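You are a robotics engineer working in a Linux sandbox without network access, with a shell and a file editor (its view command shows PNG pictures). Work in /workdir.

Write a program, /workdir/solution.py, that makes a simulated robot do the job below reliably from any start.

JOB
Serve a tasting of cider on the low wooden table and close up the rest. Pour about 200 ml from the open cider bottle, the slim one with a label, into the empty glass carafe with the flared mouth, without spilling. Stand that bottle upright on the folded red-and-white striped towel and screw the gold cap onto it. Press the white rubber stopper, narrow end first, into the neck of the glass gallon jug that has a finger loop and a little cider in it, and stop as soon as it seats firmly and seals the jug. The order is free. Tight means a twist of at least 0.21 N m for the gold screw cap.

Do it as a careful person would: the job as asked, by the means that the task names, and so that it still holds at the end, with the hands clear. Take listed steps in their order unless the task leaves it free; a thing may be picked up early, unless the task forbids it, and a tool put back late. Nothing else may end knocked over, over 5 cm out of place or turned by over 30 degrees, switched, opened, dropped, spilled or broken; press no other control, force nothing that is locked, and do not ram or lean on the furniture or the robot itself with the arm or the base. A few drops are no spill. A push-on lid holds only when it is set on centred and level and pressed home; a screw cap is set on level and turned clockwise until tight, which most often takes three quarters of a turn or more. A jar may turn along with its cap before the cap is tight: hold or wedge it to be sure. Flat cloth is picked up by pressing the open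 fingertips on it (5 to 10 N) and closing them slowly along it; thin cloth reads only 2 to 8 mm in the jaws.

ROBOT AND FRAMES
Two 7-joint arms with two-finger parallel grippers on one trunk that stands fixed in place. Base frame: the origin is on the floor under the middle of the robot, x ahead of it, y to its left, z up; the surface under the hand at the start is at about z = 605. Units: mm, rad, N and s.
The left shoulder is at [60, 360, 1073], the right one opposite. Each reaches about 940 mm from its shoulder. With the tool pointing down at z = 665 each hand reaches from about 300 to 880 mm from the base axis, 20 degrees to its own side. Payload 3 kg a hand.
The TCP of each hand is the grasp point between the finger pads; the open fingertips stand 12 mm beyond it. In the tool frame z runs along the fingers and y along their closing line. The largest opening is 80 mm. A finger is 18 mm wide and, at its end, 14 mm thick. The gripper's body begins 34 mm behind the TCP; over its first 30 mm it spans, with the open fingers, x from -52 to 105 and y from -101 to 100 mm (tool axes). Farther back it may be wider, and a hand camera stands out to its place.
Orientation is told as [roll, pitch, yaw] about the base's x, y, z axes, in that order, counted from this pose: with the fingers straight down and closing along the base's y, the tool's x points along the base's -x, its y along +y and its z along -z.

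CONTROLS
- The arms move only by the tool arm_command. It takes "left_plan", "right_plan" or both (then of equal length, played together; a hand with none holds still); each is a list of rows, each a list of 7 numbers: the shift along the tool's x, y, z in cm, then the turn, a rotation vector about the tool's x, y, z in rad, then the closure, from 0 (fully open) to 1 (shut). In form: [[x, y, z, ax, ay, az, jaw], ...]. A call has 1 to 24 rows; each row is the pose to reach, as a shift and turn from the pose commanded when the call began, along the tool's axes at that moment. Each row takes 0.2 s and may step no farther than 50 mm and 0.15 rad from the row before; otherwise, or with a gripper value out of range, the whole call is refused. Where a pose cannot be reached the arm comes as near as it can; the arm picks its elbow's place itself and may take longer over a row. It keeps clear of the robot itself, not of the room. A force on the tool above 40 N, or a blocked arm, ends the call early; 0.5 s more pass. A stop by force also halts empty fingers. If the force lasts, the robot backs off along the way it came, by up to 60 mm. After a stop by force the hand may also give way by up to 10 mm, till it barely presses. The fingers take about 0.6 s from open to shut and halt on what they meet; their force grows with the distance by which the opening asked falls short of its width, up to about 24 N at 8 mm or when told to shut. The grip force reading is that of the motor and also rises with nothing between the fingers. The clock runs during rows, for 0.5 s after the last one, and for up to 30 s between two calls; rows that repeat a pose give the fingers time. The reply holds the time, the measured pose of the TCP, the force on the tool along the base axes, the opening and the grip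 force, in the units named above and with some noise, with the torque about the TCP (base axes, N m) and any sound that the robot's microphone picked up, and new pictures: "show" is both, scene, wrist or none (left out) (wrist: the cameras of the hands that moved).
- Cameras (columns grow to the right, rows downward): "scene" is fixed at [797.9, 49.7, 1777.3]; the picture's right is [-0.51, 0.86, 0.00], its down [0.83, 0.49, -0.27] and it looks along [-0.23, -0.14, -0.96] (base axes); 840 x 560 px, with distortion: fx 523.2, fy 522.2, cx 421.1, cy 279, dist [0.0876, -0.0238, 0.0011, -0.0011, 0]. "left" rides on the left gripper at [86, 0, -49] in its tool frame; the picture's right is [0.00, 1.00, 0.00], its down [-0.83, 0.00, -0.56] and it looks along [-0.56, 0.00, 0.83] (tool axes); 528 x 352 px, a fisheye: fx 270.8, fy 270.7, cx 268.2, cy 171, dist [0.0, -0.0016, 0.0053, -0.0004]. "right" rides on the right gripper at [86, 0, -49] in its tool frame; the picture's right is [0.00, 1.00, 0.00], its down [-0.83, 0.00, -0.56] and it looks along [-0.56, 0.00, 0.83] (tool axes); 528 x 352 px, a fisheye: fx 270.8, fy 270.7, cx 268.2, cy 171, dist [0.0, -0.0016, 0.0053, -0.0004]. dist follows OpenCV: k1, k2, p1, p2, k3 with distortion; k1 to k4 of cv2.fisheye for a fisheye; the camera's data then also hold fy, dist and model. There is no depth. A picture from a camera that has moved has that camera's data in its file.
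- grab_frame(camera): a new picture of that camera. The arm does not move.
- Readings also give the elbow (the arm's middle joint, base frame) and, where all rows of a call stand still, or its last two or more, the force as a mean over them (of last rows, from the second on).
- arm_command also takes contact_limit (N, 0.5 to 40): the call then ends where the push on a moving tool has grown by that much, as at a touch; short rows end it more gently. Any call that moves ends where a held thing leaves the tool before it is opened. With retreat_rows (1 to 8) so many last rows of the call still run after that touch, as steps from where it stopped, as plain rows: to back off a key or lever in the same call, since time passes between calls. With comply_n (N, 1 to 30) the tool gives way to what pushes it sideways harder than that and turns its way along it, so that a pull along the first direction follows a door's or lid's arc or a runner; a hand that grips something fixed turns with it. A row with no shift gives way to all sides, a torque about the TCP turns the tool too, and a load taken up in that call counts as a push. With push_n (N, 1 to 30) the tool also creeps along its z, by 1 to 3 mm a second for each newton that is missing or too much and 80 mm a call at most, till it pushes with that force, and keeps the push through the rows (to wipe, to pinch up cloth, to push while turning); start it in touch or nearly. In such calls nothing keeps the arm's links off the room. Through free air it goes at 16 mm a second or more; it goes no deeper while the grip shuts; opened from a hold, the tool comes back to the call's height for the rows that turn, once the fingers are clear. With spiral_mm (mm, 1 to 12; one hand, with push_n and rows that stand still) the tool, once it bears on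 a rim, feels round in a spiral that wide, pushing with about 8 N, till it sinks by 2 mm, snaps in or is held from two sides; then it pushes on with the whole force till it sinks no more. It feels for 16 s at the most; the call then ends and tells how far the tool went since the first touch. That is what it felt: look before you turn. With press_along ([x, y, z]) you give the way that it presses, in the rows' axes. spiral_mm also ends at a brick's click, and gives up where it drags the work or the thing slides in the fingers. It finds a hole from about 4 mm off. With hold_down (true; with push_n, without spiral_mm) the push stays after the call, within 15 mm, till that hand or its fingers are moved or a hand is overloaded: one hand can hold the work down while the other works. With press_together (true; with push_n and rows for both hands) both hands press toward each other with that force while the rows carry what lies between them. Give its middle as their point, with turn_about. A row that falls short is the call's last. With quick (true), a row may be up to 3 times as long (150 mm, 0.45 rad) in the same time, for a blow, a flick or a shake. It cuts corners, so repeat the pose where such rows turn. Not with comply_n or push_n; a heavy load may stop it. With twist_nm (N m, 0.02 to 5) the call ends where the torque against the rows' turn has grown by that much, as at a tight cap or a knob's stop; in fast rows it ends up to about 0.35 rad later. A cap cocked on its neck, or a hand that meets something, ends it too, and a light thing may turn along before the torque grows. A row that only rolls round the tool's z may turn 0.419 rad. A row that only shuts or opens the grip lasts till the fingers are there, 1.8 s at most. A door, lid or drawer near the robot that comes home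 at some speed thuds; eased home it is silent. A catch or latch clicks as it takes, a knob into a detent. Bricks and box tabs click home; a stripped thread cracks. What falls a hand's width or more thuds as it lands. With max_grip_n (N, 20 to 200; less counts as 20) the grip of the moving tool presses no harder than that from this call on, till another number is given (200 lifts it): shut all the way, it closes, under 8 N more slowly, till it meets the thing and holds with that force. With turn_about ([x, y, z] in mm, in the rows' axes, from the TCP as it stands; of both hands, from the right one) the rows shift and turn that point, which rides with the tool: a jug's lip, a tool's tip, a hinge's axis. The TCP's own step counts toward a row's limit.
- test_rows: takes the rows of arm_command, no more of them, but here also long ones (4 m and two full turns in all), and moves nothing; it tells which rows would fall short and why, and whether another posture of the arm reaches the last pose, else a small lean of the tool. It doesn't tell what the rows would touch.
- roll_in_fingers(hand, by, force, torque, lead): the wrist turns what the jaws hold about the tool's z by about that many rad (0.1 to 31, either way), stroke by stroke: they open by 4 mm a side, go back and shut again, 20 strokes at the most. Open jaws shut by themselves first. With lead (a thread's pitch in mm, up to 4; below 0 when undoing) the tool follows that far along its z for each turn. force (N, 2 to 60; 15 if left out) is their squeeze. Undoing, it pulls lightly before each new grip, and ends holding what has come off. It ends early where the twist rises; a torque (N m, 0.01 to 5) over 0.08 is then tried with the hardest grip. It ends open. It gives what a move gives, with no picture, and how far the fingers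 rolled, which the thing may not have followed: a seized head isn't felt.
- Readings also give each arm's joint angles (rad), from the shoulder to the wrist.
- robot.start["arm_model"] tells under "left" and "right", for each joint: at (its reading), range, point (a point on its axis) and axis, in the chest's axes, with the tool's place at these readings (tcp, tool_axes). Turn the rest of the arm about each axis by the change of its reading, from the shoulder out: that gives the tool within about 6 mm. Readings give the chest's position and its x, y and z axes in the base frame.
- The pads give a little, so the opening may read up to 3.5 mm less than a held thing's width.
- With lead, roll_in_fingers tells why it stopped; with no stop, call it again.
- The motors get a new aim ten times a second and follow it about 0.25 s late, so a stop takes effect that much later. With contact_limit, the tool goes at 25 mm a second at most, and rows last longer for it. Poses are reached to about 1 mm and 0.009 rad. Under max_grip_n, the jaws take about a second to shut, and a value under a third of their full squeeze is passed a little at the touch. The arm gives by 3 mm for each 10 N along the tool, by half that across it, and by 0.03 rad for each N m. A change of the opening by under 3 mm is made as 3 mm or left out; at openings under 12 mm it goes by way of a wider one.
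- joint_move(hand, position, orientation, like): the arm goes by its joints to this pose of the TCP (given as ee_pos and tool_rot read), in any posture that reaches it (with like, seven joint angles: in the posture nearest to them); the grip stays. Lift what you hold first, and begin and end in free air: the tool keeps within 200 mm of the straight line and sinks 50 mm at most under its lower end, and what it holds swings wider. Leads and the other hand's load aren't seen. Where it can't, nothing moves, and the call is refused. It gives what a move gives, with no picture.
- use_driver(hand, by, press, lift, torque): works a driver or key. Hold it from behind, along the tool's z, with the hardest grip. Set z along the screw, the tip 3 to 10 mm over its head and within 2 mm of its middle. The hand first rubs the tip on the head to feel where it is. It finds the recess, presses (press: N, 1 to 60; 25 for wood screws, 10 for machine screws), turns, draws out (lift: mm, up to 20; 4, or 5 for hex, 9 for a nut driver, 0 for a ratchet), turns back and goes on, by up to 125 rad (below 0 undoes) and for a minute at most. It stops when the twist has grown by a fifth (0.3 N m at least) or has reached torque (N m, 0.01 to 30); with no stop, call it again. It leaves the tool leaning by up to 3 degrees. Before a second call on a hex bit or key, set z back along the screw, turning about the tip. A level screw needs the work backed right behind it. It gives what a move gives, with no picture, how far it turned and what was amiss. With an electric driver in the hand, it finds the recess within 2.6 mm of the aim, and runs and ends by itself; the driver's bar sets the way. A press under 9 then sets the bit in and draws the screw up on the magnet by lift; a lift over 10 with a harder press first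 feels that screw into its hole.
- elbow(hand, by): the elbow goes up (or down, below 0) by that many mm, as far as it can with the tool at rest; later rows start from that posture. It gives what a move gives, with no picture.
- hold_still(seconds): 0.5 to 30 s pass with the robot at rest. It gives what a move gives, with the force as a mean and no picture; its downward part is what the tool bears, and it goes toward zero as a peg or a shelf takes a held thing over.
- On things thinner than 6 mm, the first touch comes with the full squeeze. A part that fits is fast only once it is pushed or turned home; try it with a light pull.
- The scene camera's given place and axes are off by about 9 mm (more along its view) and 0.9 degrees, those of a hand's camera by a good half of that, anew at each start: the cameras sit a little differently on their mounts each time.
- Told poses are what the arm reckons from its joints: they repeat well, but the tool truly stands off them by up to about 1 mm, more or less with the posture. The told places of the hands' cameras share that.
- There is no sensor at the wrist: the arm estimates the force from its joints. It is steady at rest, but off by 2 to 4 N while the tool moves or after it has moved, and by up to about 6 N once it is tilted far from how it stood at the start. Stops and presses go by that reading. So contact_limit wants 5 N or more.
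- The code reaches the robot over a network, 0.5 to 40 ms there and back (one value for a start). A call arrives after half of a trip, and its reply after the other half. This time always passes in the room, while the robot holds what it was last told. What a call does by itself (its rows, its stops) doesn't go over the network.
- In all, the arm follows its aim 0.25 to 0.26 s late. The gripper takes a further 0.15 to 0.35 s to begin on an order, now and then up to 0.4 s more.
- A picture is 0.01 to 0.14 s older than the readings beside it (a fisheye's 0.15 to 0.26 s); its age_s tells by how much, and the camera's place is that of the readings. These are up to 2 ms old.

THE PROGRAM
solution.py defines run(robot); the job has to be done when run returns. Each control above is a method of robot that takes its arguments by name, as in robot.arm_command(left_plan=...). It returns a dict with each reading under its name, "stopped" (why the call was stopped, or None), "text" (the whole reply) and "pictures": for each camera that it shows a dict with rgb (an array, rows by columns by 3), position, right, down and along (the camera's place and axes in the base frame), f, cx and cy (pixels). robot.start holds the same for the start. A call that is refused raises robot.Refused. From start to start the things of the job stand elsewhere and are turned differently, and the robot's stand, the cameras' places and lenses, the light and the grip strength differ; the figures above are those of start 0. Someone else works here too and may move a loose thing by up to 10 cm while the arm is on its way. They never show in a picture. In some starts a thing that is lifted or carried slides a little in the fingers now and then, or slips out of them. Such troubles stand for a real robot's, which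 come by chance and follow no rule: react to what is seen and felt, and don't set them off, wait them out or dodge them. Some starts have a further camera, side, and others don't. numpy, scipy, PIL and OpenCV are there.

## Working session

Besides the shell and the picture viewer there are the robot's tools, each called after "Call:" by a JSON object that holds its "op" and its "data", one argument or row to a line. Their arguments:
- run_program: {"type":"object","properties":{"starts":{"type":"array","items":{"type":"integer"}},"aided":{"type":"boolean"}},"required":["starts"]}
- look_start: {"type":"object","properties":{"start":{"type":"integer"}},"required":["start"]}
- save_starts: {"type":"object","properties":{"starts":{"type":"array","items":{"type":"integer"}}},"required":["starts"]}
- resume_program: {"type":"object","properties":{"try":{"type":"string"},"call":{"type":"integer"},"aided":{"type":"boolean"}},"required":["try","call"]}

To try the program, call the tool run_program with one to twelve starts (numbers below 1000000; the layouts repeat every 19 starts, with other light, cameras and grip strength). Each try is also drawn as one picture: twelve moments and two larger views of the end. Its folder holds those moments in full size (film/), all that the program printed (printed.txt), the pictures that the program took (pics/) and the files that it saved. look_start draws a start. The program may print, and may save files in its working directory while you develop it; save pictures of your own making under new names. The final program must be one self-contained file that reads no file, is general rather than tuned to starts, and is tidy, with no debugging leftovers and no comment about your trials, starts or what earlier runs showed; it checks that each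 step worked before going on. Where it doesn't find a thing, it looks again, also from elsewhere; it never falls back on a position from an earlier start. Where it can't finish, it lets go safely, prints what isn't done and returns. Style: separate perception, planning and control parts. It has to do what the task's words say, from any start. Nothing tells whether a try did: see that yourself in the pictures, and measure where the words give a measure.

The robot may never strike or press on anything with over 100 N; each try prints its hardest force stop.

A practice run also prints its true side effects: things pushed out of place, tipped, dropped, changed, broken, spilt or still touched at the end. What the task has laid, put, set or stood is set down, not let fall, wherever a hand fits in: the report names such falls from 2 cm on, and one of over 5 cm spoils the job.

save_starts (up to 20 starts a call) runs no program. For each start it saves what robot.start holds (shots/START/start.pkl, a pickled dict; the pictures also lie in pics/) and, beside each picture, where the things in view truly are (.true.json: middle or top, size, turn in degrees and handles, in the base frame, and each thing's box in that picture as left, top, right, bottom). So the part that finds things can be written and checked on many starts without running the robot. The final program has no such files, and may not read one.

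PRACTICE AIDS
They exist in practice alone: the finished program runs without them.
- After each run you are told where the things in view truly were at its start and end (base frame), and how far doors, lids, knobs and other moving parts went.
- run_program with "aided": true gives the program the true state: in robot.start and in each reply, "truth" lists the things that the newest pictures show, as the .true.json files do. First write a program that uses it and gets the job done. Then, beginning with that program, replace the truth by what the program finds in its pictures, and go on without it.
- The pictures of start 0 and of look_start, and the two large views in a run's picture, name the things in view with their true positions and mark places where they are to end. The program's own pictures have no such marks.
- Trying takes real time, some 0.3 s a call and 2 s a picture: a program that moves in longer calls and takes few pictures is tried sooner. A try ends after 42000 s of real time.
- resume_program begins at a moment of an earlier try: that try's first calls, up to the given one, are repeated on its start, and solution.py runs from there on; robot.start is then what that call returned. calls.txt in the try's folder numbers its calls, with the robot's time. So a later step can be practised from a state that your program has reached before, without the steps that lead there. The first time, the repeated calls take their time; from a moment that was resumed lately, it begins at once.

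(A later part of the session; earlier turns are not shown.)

View /workdir/dev/scene0.png

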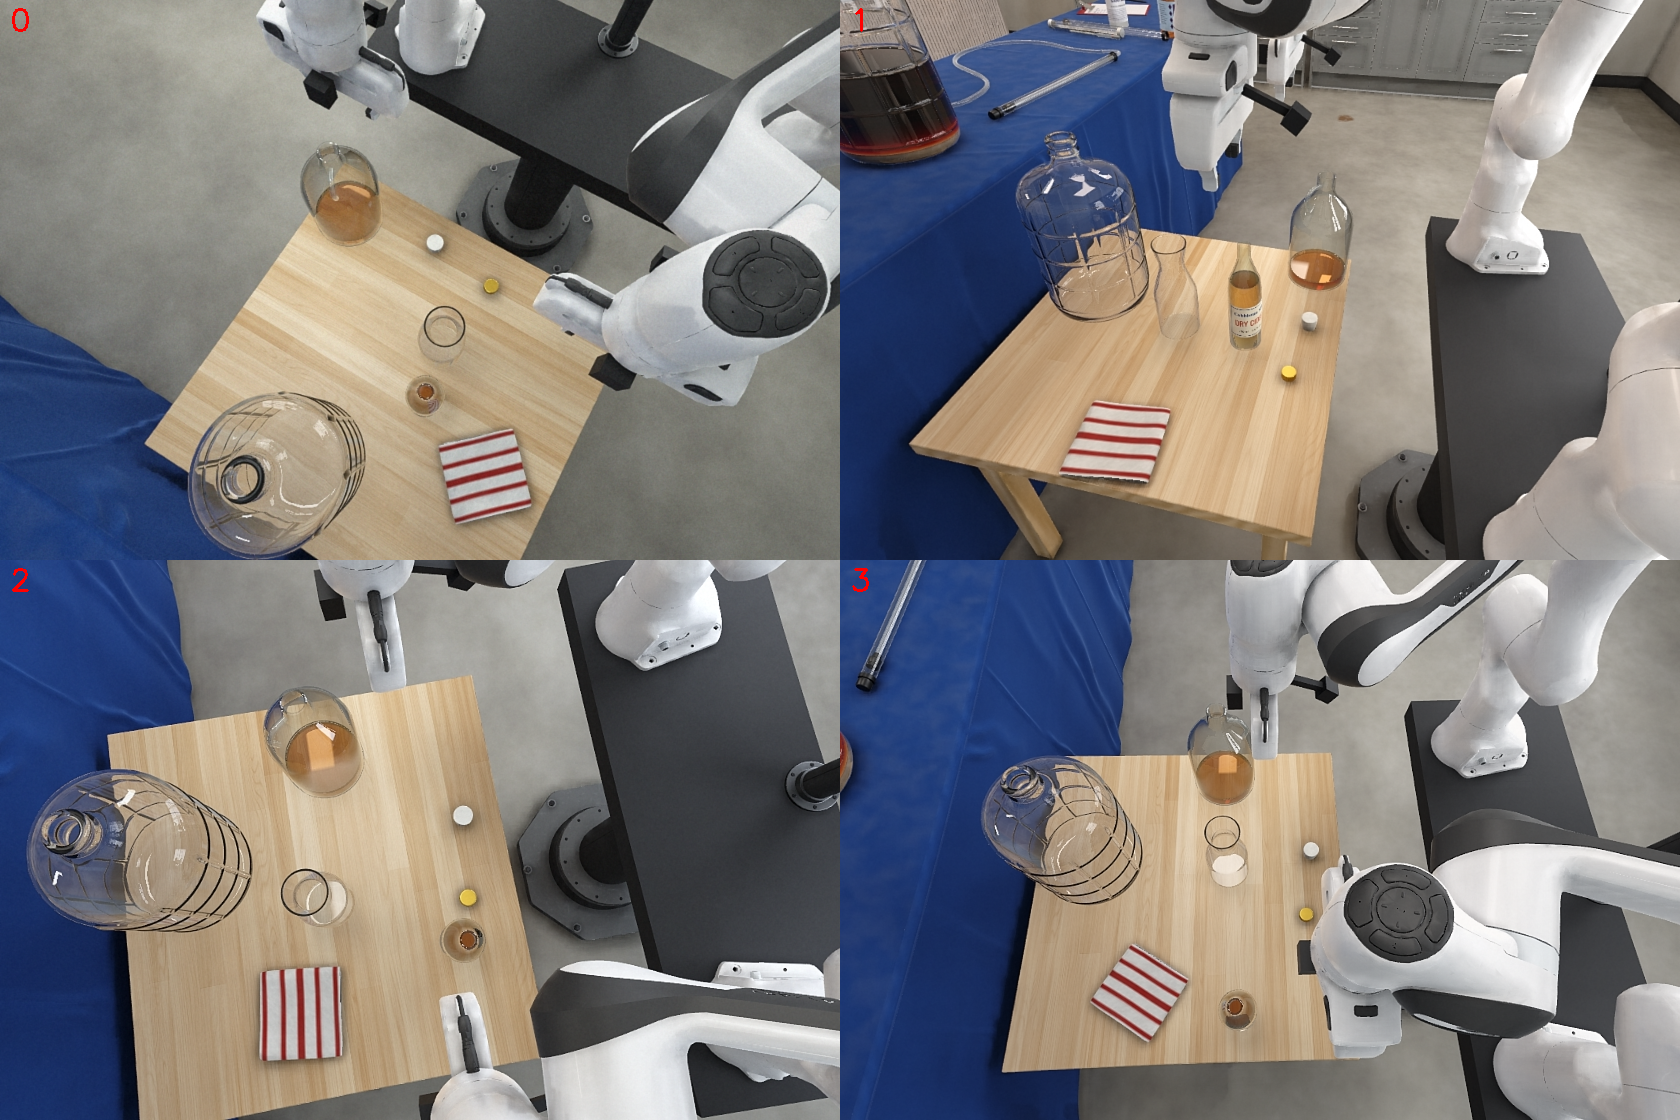

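View /workdir/dev/scene1.png

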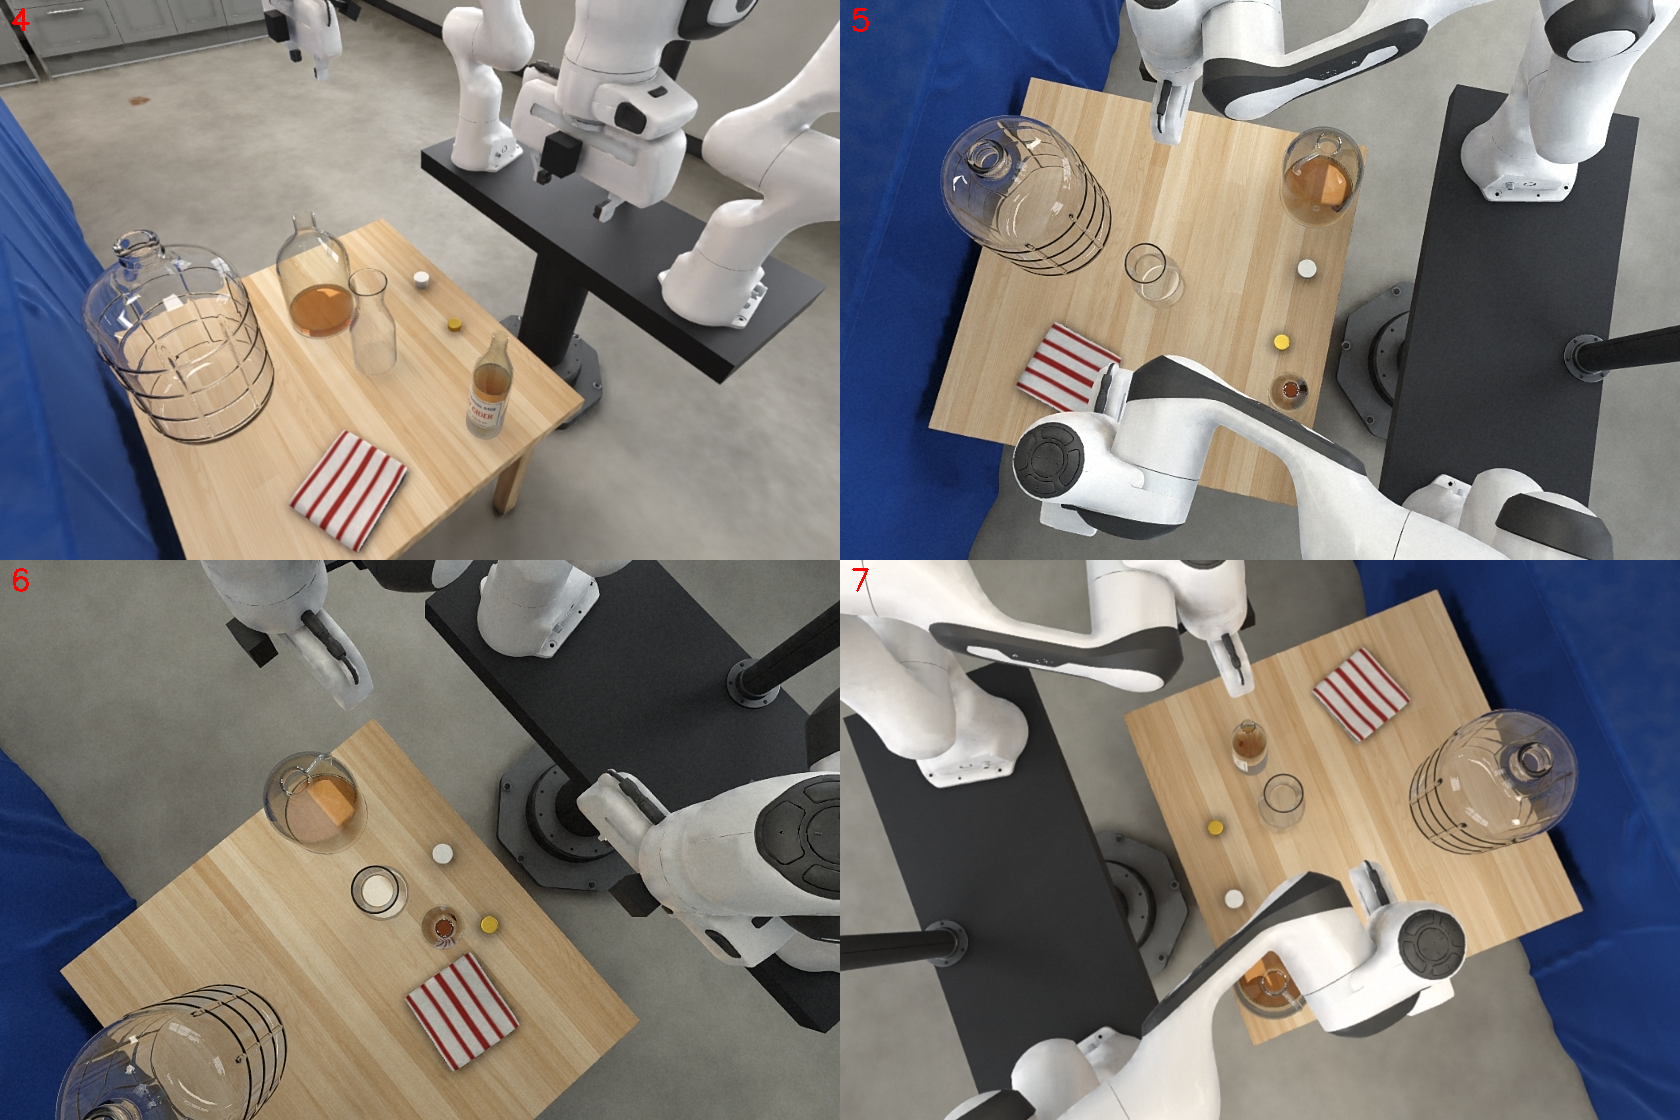

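View /workdir/dev/scene2.png

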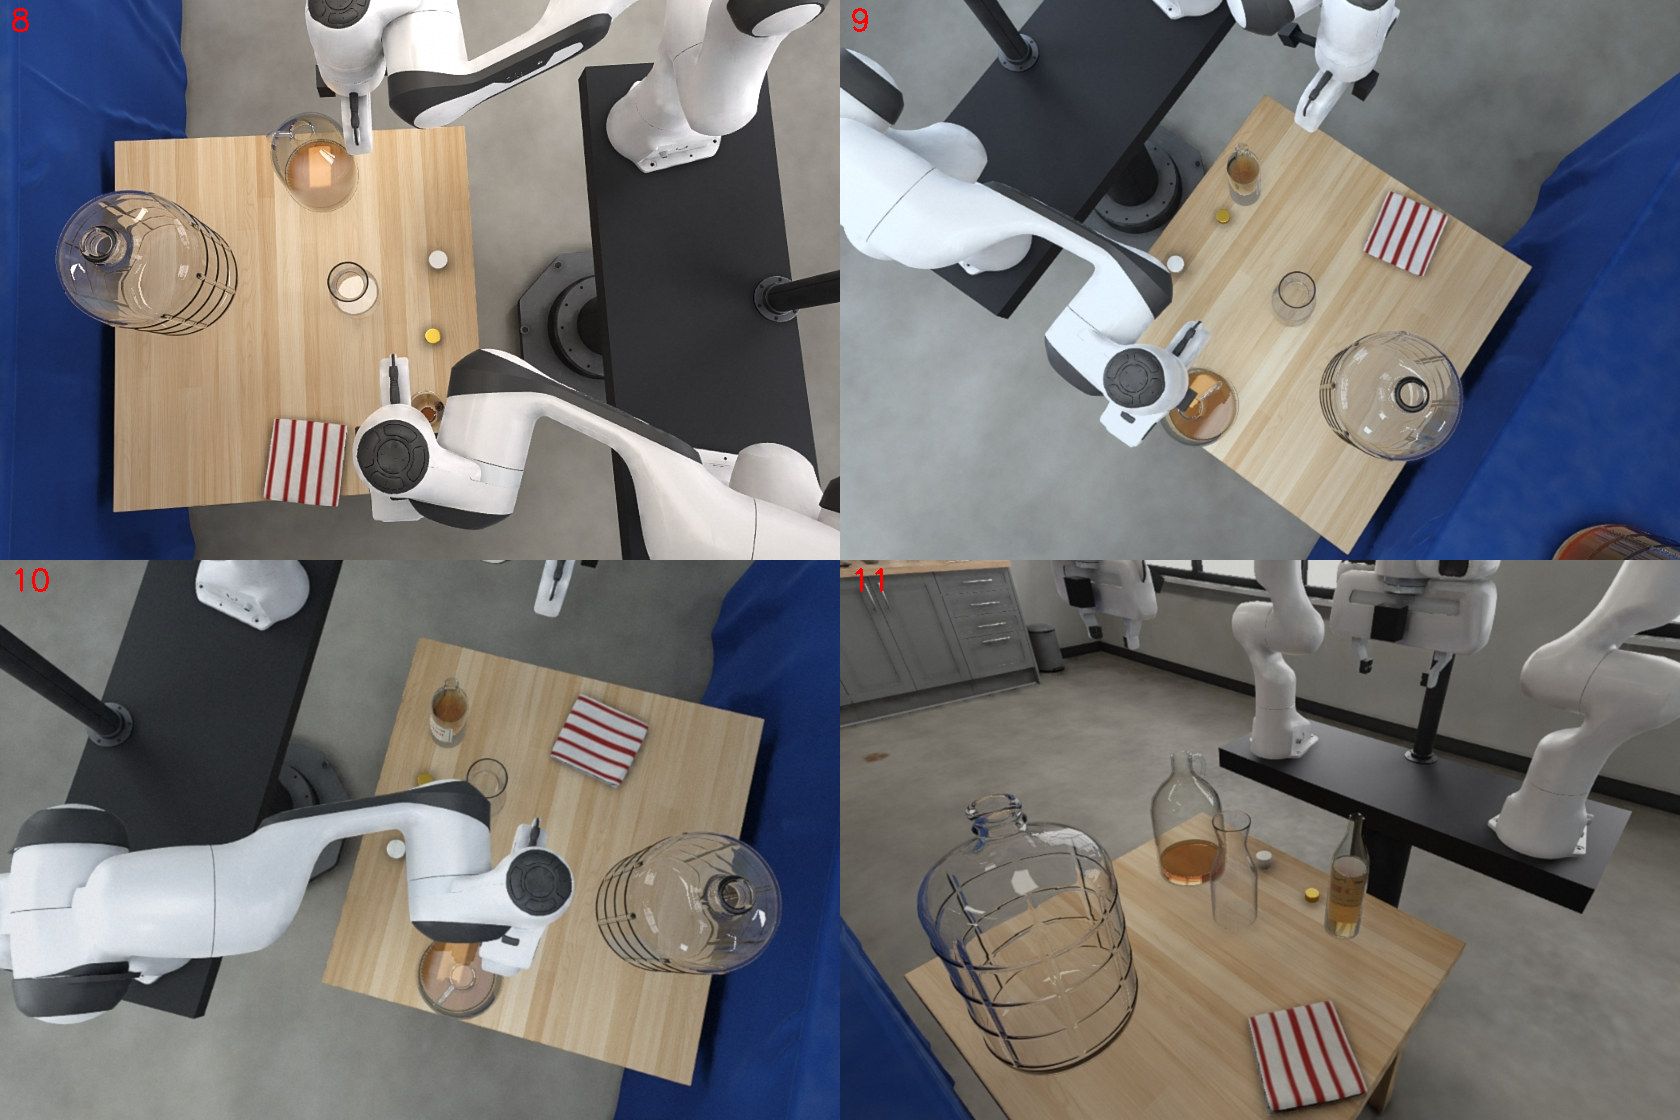

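View /workdir/dev/scene3.png

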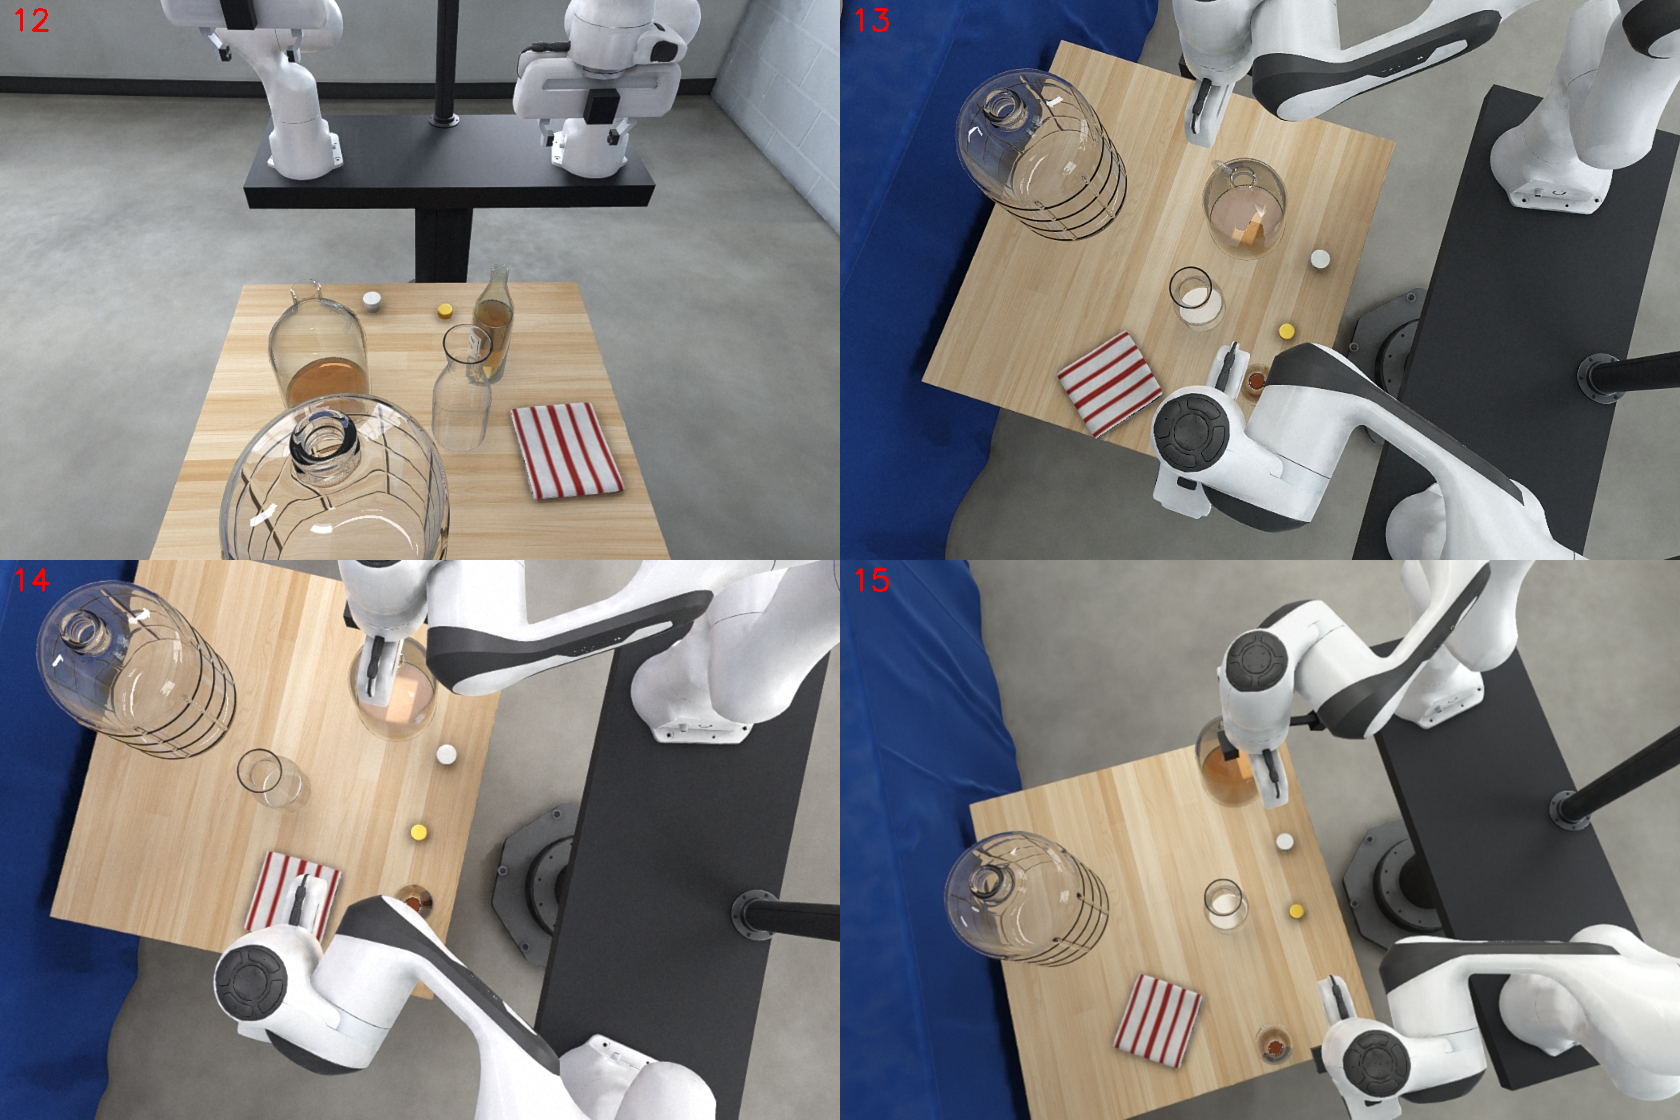

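View /workdir/dev/scene4.png

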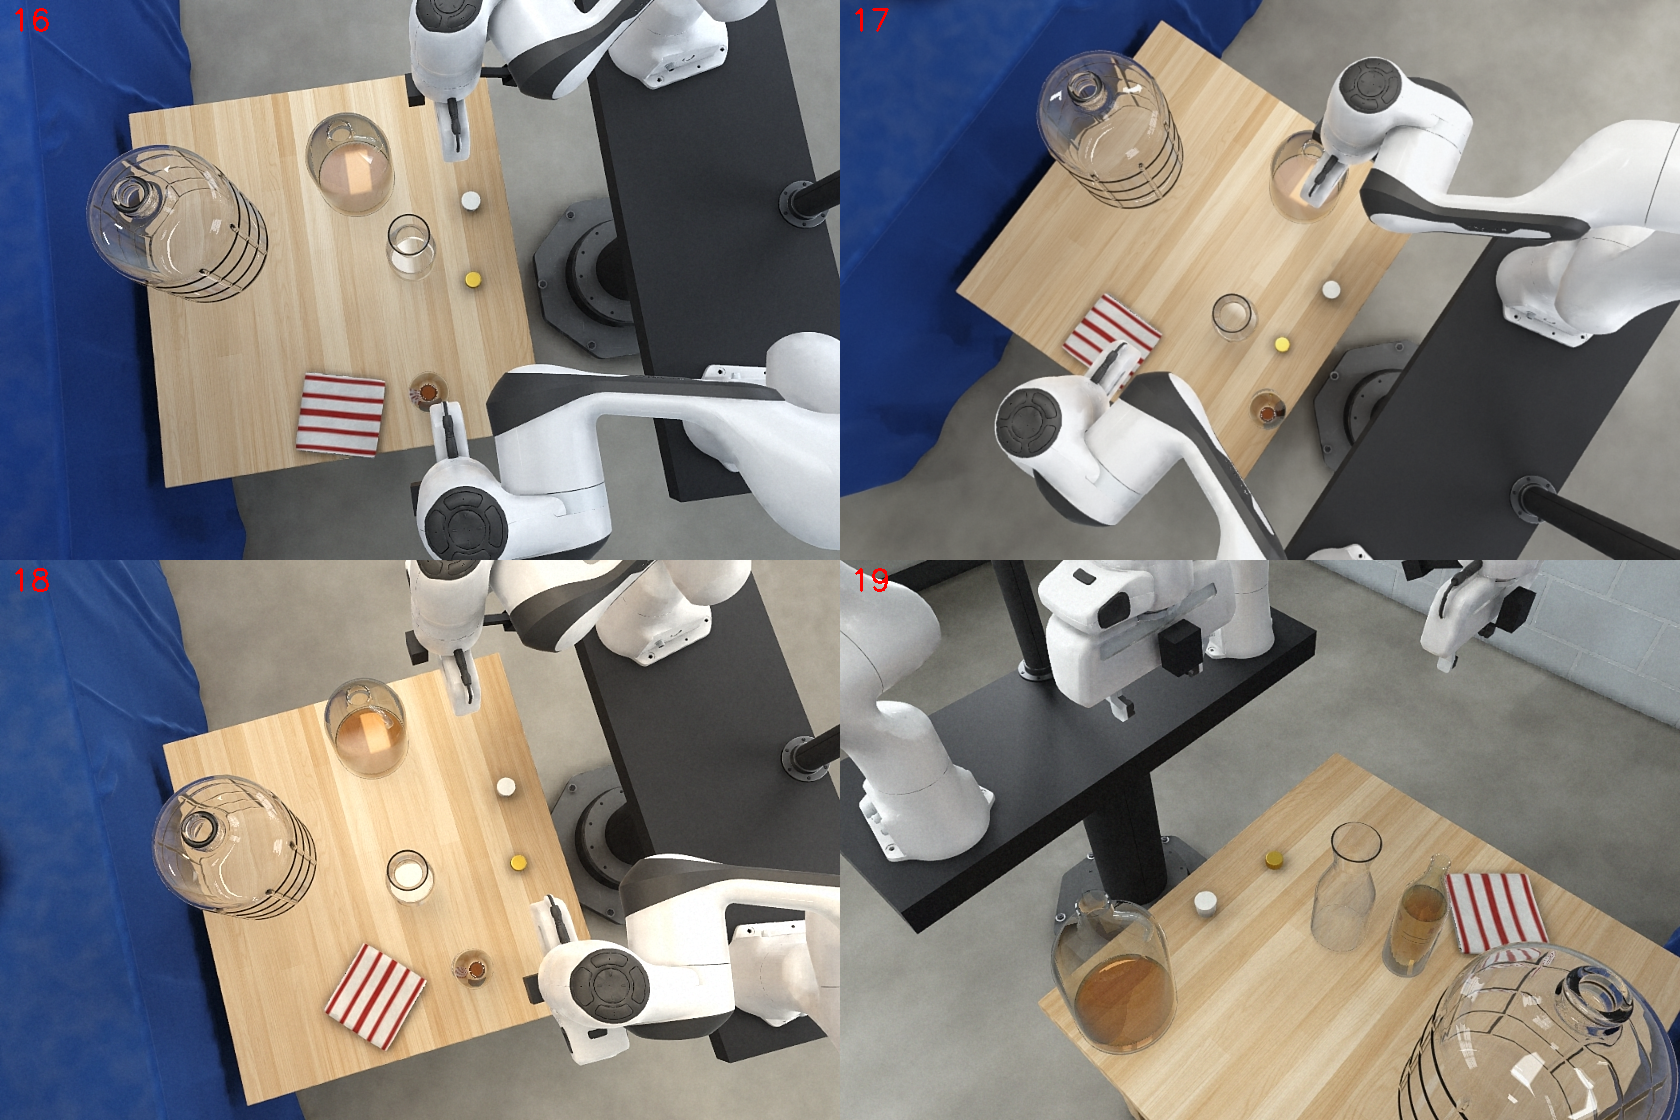

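```bash
cd /workdir && cat > dev/base.py <<'E'
import numpy as np, pickle, time, cv2
from scipy.spatial.transform import Rotation as Rot
R0=np.diag([-1.,1,-1])
def unit(v):
    v=np.asarray(v,float); return v/np.linalg.norm(v)
def rot(v): return Rot.from_rotvec(v).as_matrix()
def rotvec(R): return Rot.from_matrix(R).as_rotvec()
def rpy_to_R(a): return Rot.from_euler('xyz',a).as_matrix()@R0
def R_to_rpy(R): return Rot.from_matrix(R@R0.T).as_euler('xyz')
CAMP=np.array([86,0,-48.]); CAMR=np.array([[0,1,0],[-.826,0,-.564],[-.564,0,.826]]).T
def look_pose(eye,target,down_hint):
    a=unit(np.array(target,float)-eye); d=np.array(down_hint,float); d=unit(d-a*(a@d)); r=np.cross(d,a)
    R=Rot.from_matrix(np.c_[r,d,a]@CAMR.T).as_matrix()
    return np.array(eye)-R@CAMP,R
class Bot:
    def __init__(s,robot):
        s.r=robot; s.last=robot.start; s.jaw={'left':0.,'right':0.}; s.log=[]
    def pose(s,h): return np.array(s.last[h+'_ee_pos']),rpy_to_R(s.last[h+'_tool_rot'])
    def q(s,h): return np.array(s.last[h+'_joint angles'])
    def note(s,rep,tag=''):
        s.last=rep; s.log.append((tag,{k:v for k,v in rep.items() if k!='pictures'}))
        if rep['stopped']: print('STOP',tag,rep['stopped'])
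        return rep
    def move(s,h,p,R=None,step=40,astep=0.12,tag='',**kw):
        p0,Rc=s.pose(h)
        if R is None: R=Rc
        n=max(1,int(np.ceil(max(np.linalg.norm(p-p0)/step,np.linalg.norm(rotvec(Rc.T@R))/astep))))
        while n>0:
            p0,Rc=s.pose(h); d=Rc.T@(p-p0); w=rotvec(Rc.T@R); m=min(n,24)
            rows=[[*(d*k/n/10),*(w*k/n),s.jaw[h]] for k in range(1,m+1)]
            rep=s.note(s.r.arm_command(**{h+'_plan':[[float(x) for x in r] for r in rows]},**kw),tag); n-=m
            if rep['stopped']: break
        return rep
    def grip(s,h,c,**kw):
        s.jaw[h]=c
        return s.note(s.r.arm_command(**{h+'_plan':[[0,0,0,0,0,0,c]]*3},**kw),'grip')
    def snap(s,c,tag=''):
        rep=s.r.grab_frame(camera=c); pic=dict(rep['pictures'][c])
        s.log.append(('snap',dict(tag=tag,cam=c,pic=pic,truth=rep.get('truth'),state={k:v for k,v in s.last.items() if k not in('pictures','truth')})))
        return rep
    def save(s): pickle.dump(s.log,open('log.pkl','wb'))
E
cat dev/base.py - > solution.py <<'E'
def run(robot):
    b=Bot(robot)
    print(robot.start.get('truth'))
    rep=b.snap('left'); print(rep.keys()); print(rep['text'])
    T={t['name']:np.array(t['centre']) for t in robot.start['truth']['things']} if isinstance(robot.start['truth'],dict) else {t['name']:np.array(t['centre']) for t in robot.start['truth']}
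    bo=T['dry cider bottle']; ca=T['carafe']; ju=T['gallon jug with bung']
    def view(h,eye,tg,dn,tag):
        p,R=look_pose(np.array(eye,float),tg,dn)
        t=time.time(); rep=b.move(h,p,R); 
        print(tag,np.round(p),np.round(b.pose(h)[0]-p,1),np.round(rotvec(b.pose(h)[1].T@R),3),b.q(h),round(time.time()-t,1))
        b.snap(h,tag); return rep
    rep=view('left',[bo[0]-100,bo[1],1150],[bo[0],bo[1],700],[1,0,0],'b1'); print(rep['text'])
    view('left',[bo[0]-30,bo[1],1040],[bo[0],bo[1],700],[1,0,0],'b2')
    view('left',[bo[0]-120,bo[1],1000],[bo[0],bo[1],830],[1,0,0],'b3')
    view('left',[ca[0]-30,ca[1],1040],[ca[0],ca[1],700],[1,0,0],'c2')
    view('left',[450,300,1100],[650,0,700],[1,0,0],'o')
    view('left',[450,400,1150],[550,400,700],[1,0,0],'o2')
    view('right',[ju[0]-100,ju[1],1150],[ju[0],ju[1],700],[1,0,0],'j1')
    view('right',[ju[0]-30,ju[1],1060],[ju[0],ju[1],700],[1,0,0],'j2')
    view('right',[ju[0]-120,ju[1],1030],[ju[0],ju[1],860],[1,0,0],'j3')
    view('right',[330,-50,1100],[450,-50,605],[1,0,0],'s1')
    p=np.array([420,-30,760.]); 
    rep=b.move('right',p,R0); b.snap('right','s2'); b.snap('scene','s2')
    rep=robot.test_rows(right_plan=[[-60,0,0,0,0,0,0]]); print(rep)
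    rep=b.move('right',np.array([420,-30,1100.]),R0)
    b.save()
E
```

```text
(no output)
```

Call:
{"op": "run_program", "data": {
  "starts": [1],
  "aided": true
}}

```text
start 1: the program ran to its end; ended at 22 s after 26 calls; force stops 0; side effects: none; picture: runs/002_start1/film.png
truly, at the start (base frame, mm): dry cider bottle middle [569.0, -49.0, 745.0], turned -141.0 degrees; carafe middle [734.0, -54.0, 730.0], turned -167.0 degrees; folded tea towel middle [737.0, 258.0, 613.0], turned 96.0 degrees; gallon jug with bung middle [441.0, -334.0, 757.0], turned 56.0 degrees
truly, at the end (base frame, mm): dry cider bottle middle [569.0, -49.0, 745.0], turned -141.0 degrees; carafe middle [734.0, -54.0, 730.0], turned -167.0 degrees; folded tea towel middle [737.0, 258.0, 613.0], turned 96.0 degrees; gallon jug with bung middle [441.0, -334.0, 757.0], turned 56.0 degrees
1, -0.202, 0.082, 2.199, 0.017, 1.141, 0.093]
right_elbow: [76.9, -353.0, 1399.0]
left joints allow a turn about the tool's z of: [4.887, -1.396]
chest position: [-0.2, 0.0, 1072.9]
chest axes: [[1.0, 0.0, 0.0001], [0.0, 1.0, -0.0001], [-0.0001, 0.0001, 1.0]]
b2 [591. -49. 956.] [ 0.2 -0.8  0.8] [-0.004  0.001 -0.006] [0.443 0.812 0.206 1.136 0.141 1.627 0.59 ] 0.9
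b3 [536. -49. 953.] [ 0.7  0.4 -0.4] [0.002 0.    0.002] [ 0.574  0.363  0.148  1.901 -0.084  0.873  0.768] 1.0
c2 [756. -54. 956.] [-79.8   2.   -0.4] [0.002 0.195 0.   ] [0.49  1.11  0.152 0.588 0.033 1.717 0.578] 1.1
o [ 524.  261. 1048.] [-0.6 -1.   0.2] [-0.002  0.004  0.003] [-0.108 -0.058  0.091  2.234  0.656  1.309 -0.374] 1.8
o2 [ 512.  400. 1073.] [1.1 1.6 0.8] [ 0.003 -0.004 -0.   ] [-0.152 -0.044  0.073  2.065 -0.03   1.503 -0.072] 1.3
j1 [ 403. -334. 1073.] [-0.   0.1  0.7] [0.001 0.005 0.003] [ 0.012 -0.387  0.045  2.421  0.037  1.482  0.038] 1.0
j2 [ 462. -334.  976.] [-0.4  0.  -0.7] [-0.001 -0.008 -0.004] [0.007 0.012 0.045 2.276 0.024 1.379 0.045] 0.8
j3 [ 408. -334.  983.] [ 0.2 -0.7 -0.6] [0.    0.003 0.005] [ 0.021 -0.506  0.058  2.826  0.037  0.801  0.042] 1.0
s1 [ 393.  -50. 1025.] [1.3 0.4 0.2] [ 0.002 -0.001 -0.005] [ 0.281 -0.061  0.375  2.225  0.251  1.272  0.548] 1.5
{'stopped': None, 'text': 'right hand would fall short: row 1 (row 1: the arm is stretched; short by 231.0 mm and 0.0 rad; no clear posture reaches the last pose from here)', 'right hand would fall short': 'row 1 (row 1: the arm is stretched; short by 231.0 mm and 0.0 rad; no clear posture reaches the last pose from here)', 'truth': [{'name': 'dry cider bottle', 'centre': [569.0, -49.0, 745.0], 'size': [74.0, 74.0, 280.0], 'yaw': -141.0, 'tilt': 0, 'foot_top_z': [605.0, 885.0]}, {'name': 'carafe', 'centre': [734.0, -54.0, 730.0], 'size': [98.0, 98.0, 250.0], 'yaw': -167.0, 'tilt': 0, 'foot_top_z': [605.0, 855.0]}, {'name': 'folded tea towel', 'centre': [737.0, 258.0, 613.0], 'size': [158.0, 164.0, 17.0], 'yaw': 96.0, 'tilt': 0, 'foot_top_z': [605.0, 622.0]}, {'name': 'gallon jug with bung', 'centre': [441.0, -334.0, 757.0], 'size': [160.0, 156.0, 305.0], 'yaw': 56.0, 'tilt': 0, 'foot_top_z':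 [605.0, 910.0]}, {'name': 'gold screw cap', 'centre': [450.0, 30.0, 613.0], 'size': [32.0, 32.0, 16.0], 'yaw': -90.0, 'tilt': 0, 'foot_top_z': [605.0, 621.0]}, {'name': 'rubber bung', 'centre': [430.0, -130.0, 622.0], 'size': [40.0, 39.0, 34.0], 'yaw': -90.0, 'tilt': 0, 'foot_top_z': [605.0, 638.0]}], 'pictures': {}}
```

```bash
cd /workdir && ls runs runs/002_start1 runs/002_start1/* | head -80; head -c 3500 runs/002_start1/printed.txt; head -5 runs/002_start1/calls.txt | cut -c1-400
cat > dev/mont.py <<'E'
import pickle,sys,numpy as np,cv2
from PIL import Image
def mont(ims,cols,out,scale=1,labels=None):
    H=max(i.shape[0] for i in ims);W=max(i.shape[1] for i in ims)
    o=[]
    for k,i in enumerate(ims):
        c=np.zeros((H,W,3),np.uint8); c[:i.shape[0],:i.shape[1]]=i if i.ndim==3 else i[...,None]
        if scale!=1: c=cv2.resize(c,None,fx=scale,fy=scale,interpolation=cv2.INTER_CUBIC if scale>1 else cv2.INTER_AREA)
        if labels: cv2.putText(c,str(labels[k]),(5,18),0,.6,(255,0,255),2)
        o.append(c)
    while len(o)%cols: o.append(o[0]*0)
    Image.fromarray(np.vstack([np.hstack(o[i:i+cols]) for i in range(0,len(o),cols)])).save(out)
if __name__=='__main__':
    L=[x[1] for x in pickle.load(open(sys.argv[1]+'/log.pkl','rb')) if x[0]=='snap']
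    sel=eval(sys.argv[2]) if len(sys.argv)>2 else range(len(L))
    L=[(i,L[i]) for i in sel]
    mont([x['pic']['rgb'] for i,x in L],int(sys.argv[3]) if len(sys.argv)>3 else 3,'dev/m.png',float(sys.argv[4]) if len(sys.argv)>4 else 1,[f"{i}:{x['tag']}" for i,x in L])
E
python3 dev/mont.py runs/002_start1 "[1,2,3,4,5,7,8,9,11]"
```

```text
runs/002_start1/calls.txt
runs/002_start1/film.png
runs/002_start1/log.pkl
runs/002_start1/printed.txt
runs/002_start1/solution.py

runs:
002_start1

runs/002_start1:
calls.txt
film
film.png
log.pkl
pics
printed.txt
solution.py

runs/002_start1/film:
00_0s.png
01_0s.png
02_6s.png
03_6s.png
04_12s.png
05_12s.png
06_17s.png
07_17s.png
08_19s.png
09_19s.png
10_22s.png
11_22s.png

runs/002_start1/pics:
000_left.json
000_left.png
000_right.json
000_right.png
000_scene.json
000_scene.png
000_side.json
000_side.png
001_left.json
001_left.png
003_left.json
003_left.png
005_left.json
005_left.png
007_left.json
007_left.png
010_left.json
010_left.png
012_left.json
012_left.png
014_left.json
014_left.png
017_right.json
017_right.png
019_right.json
019_right.png
021_right.json
021_right.png
024_right.json
024_right.png
026_right.json
026_right.png
027_scene.json
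027_scene.png
[{'name': 'dry cider bottle', 'centre': [569.0, -49.0, 745.0], 'size': [74.0, 74.0, 280.0], 'yaw': -141.0, 'tilt': 0, 'foot_top_z': [605.0, 885.0]}, {'name': 'carafe', 'centre': [734.0, -54.0, 730.0], 'size': [98.0, 98.0, 250.0], 'yaw': -167.0, 'tilt': 0, 'foot_top_z': [605.0, 855.0]}, {'name': 'folded tea towel', 'centre': [737.0, 258.0, 613.0], 'size': [158.0, 164.0, 17.0], 'yaw': 96.0, 'tilt': 0, 'foot_top_z': [605.0, 622.0]}, {'name': 'gallon jug with bung', 'centre': [441.0, -334.0, 757.0], 'size': [160.0, 156.0, 305.0], 'yaw': 56.0, 'tilt': 0, 'foot_top_z': [605.0, 910.0]}]
dict_keys(['stopped', 'text', 'taken', 'truth', 'pictures'])
taken
b1 [ 531.  -49. 1073.] [-0.   0.3 -0.6] [ 0.002 -0.002  0.003] [0.464 0.447 0.225 1.428 0.14  1.58  0.665] 1.3
clock: 1.8
left_ee_pos: [531.0, -48.7, 1072.9]
left_tool_rot: [0.003, 0.382, 0.003]
left_wrist_force: [-2.4, 0.7, 1.0]
left_ft_torque: [0.06, -0.23, -0.16]
left_grip_width: 80.0
left_grip_force: 0.1
left_joint angles: [0.464, 0.447, 0.225, 1.428, 0.14, 1.58, 0.665]
left_elbow: [239.0, 250.1, 1323.1]
right_ee_pos: [546.9, -307.3, 1108.6]
right_tool_rot: [0.0, -0.003, 0.002]
right_wrist_force: [0.1, -0.1, -1.1]
right_ft_torque: [0.14, 0.05, -0.13]
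right_grip_width: 80.0
right_grip_force: 0.0
right_joint angles: [0.021, -0.202, 0.082, 2.199, 0.017, 1.141, 0.093]
right_elbow: [76.9, -353.0, 1399.0]
left joints allow a turn about the tool's z of: [4.887, -1.396]
chest position: [-0.2, 0.0, 1072.9]
chest axes: [[1.0, 0.0, 0.0001], [0.0, 1.0, -0.0001], [-0.0001, 0.0001, 1.0]]
b2 [591. -49. 956.] [ 0.2 -0.8  0.8] [-0.004  0.001 -0.006] [0.443 0.812 0.206 1.136 0.141 1.627 0.59 ] 0.9
b3 [536. -49. 953.] [ 0.7  0.4 -0.4] [0.002 0.    0.002] [ 0.574  0.363  0.148  1.901 -0.084  0.873  0.768] 1.0
c2 [756. -54. 956.] [-79.8   2.   -0.4] [0.002 0.195 0.   ] [0.49  1.11  0.152 0.588 0.033 1.717 0.578] 1.1
o [ 524.  261. 1048.] [-0.6 -1.   0.2] [-0.002  0.004  0.003] [-0.108 -0.058  0.091  2.234  0.656  1.309 -0.374] 1.8
o2 [ 512.  400. 1073.] [1.1 1.6 0.8] [ 0.003 -0.004 -0.   ] [-0.152 -0.044  0.073  2.065 -0.03   1.503 -0.072] 1.3
j1 [ 403. -334. 1073.] [-0.   0.1  0.7] [0.001 0.005 0.003] [ 0.012 -0.387  0.045  2.421  0.037  1.482  0.038] 1.0
j2 [ 462. -334.  976.] [-0.4  0.  -0.7] [-0.001 -0.008 -0.004] [0.007 0.012 0.045 2.276 0.024 1.379 0.045] 0.8
j3 [ 408. -334.  983.] [ 0.2 -0.7 -0.6] [0.    0.003 0.005] [ 0.021 -0.506  0.058  2.826  0.037  0.801  0.042] 1.0
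s1 [ 393.  -50. 1025.] [1.3 0.4 0.2] [ 0.002 -0.001 -0.005] [ 0.281 -0.061  0.375  2.225  0.251  1.272  0.548] 1.5
{'stopped': None, 'text': 'right hand would fall short: row 1 (row 1: the arm is stretched; short by 231.0 mm and 0.0 rad; no clear posture reaches the last pose from here)', 'right hand would fall short': 'row 1 (row 1: the arm is stretched; short by 231.0 mm and 0.0 rad; no clear posture reaches the last pose from here)', 'truth': [{'name': 'dry cider bottle', 'centre': [569.0, -49.0, 745.0], 'size': [74.0, 74.0, 280.0], 'yaw': -141.0, 'tilt': 0, 'foot_top_z': [605.0, 885.0]}, {'name': 'carafe', 'centre': [734.0, -54.0, 730.0], 'size': [98.0, 98.0, 250.0], 'yaw': -167.0, 'tilt': 0, 'foot_top_z': [605.0, 855.0]}, {'name': 'folded tea towel', 'centre': [737.0, 258.0, 613.0], 'size': [158.0, 164.0, 17.0], 'yaw': 96.0, 'tilt': 0, 'foot_top_z': [605.0, 622.0]}, {'name': 'gallon jug with bung', 'centre': [441.0, -334.0, 757.0], 'size': [160.0, 156.0, 305.0], 'yaw': 56.0, 'tilt': 0, 'foot_top_z': [605.0, 910.0]}, {'name': 'gold sc1 0.1 s grab_frame
2 1.8 s arm_command
3 1.8 s grab_frame
4 3.1 s arm_command
5 3.2 s grab_frame
```

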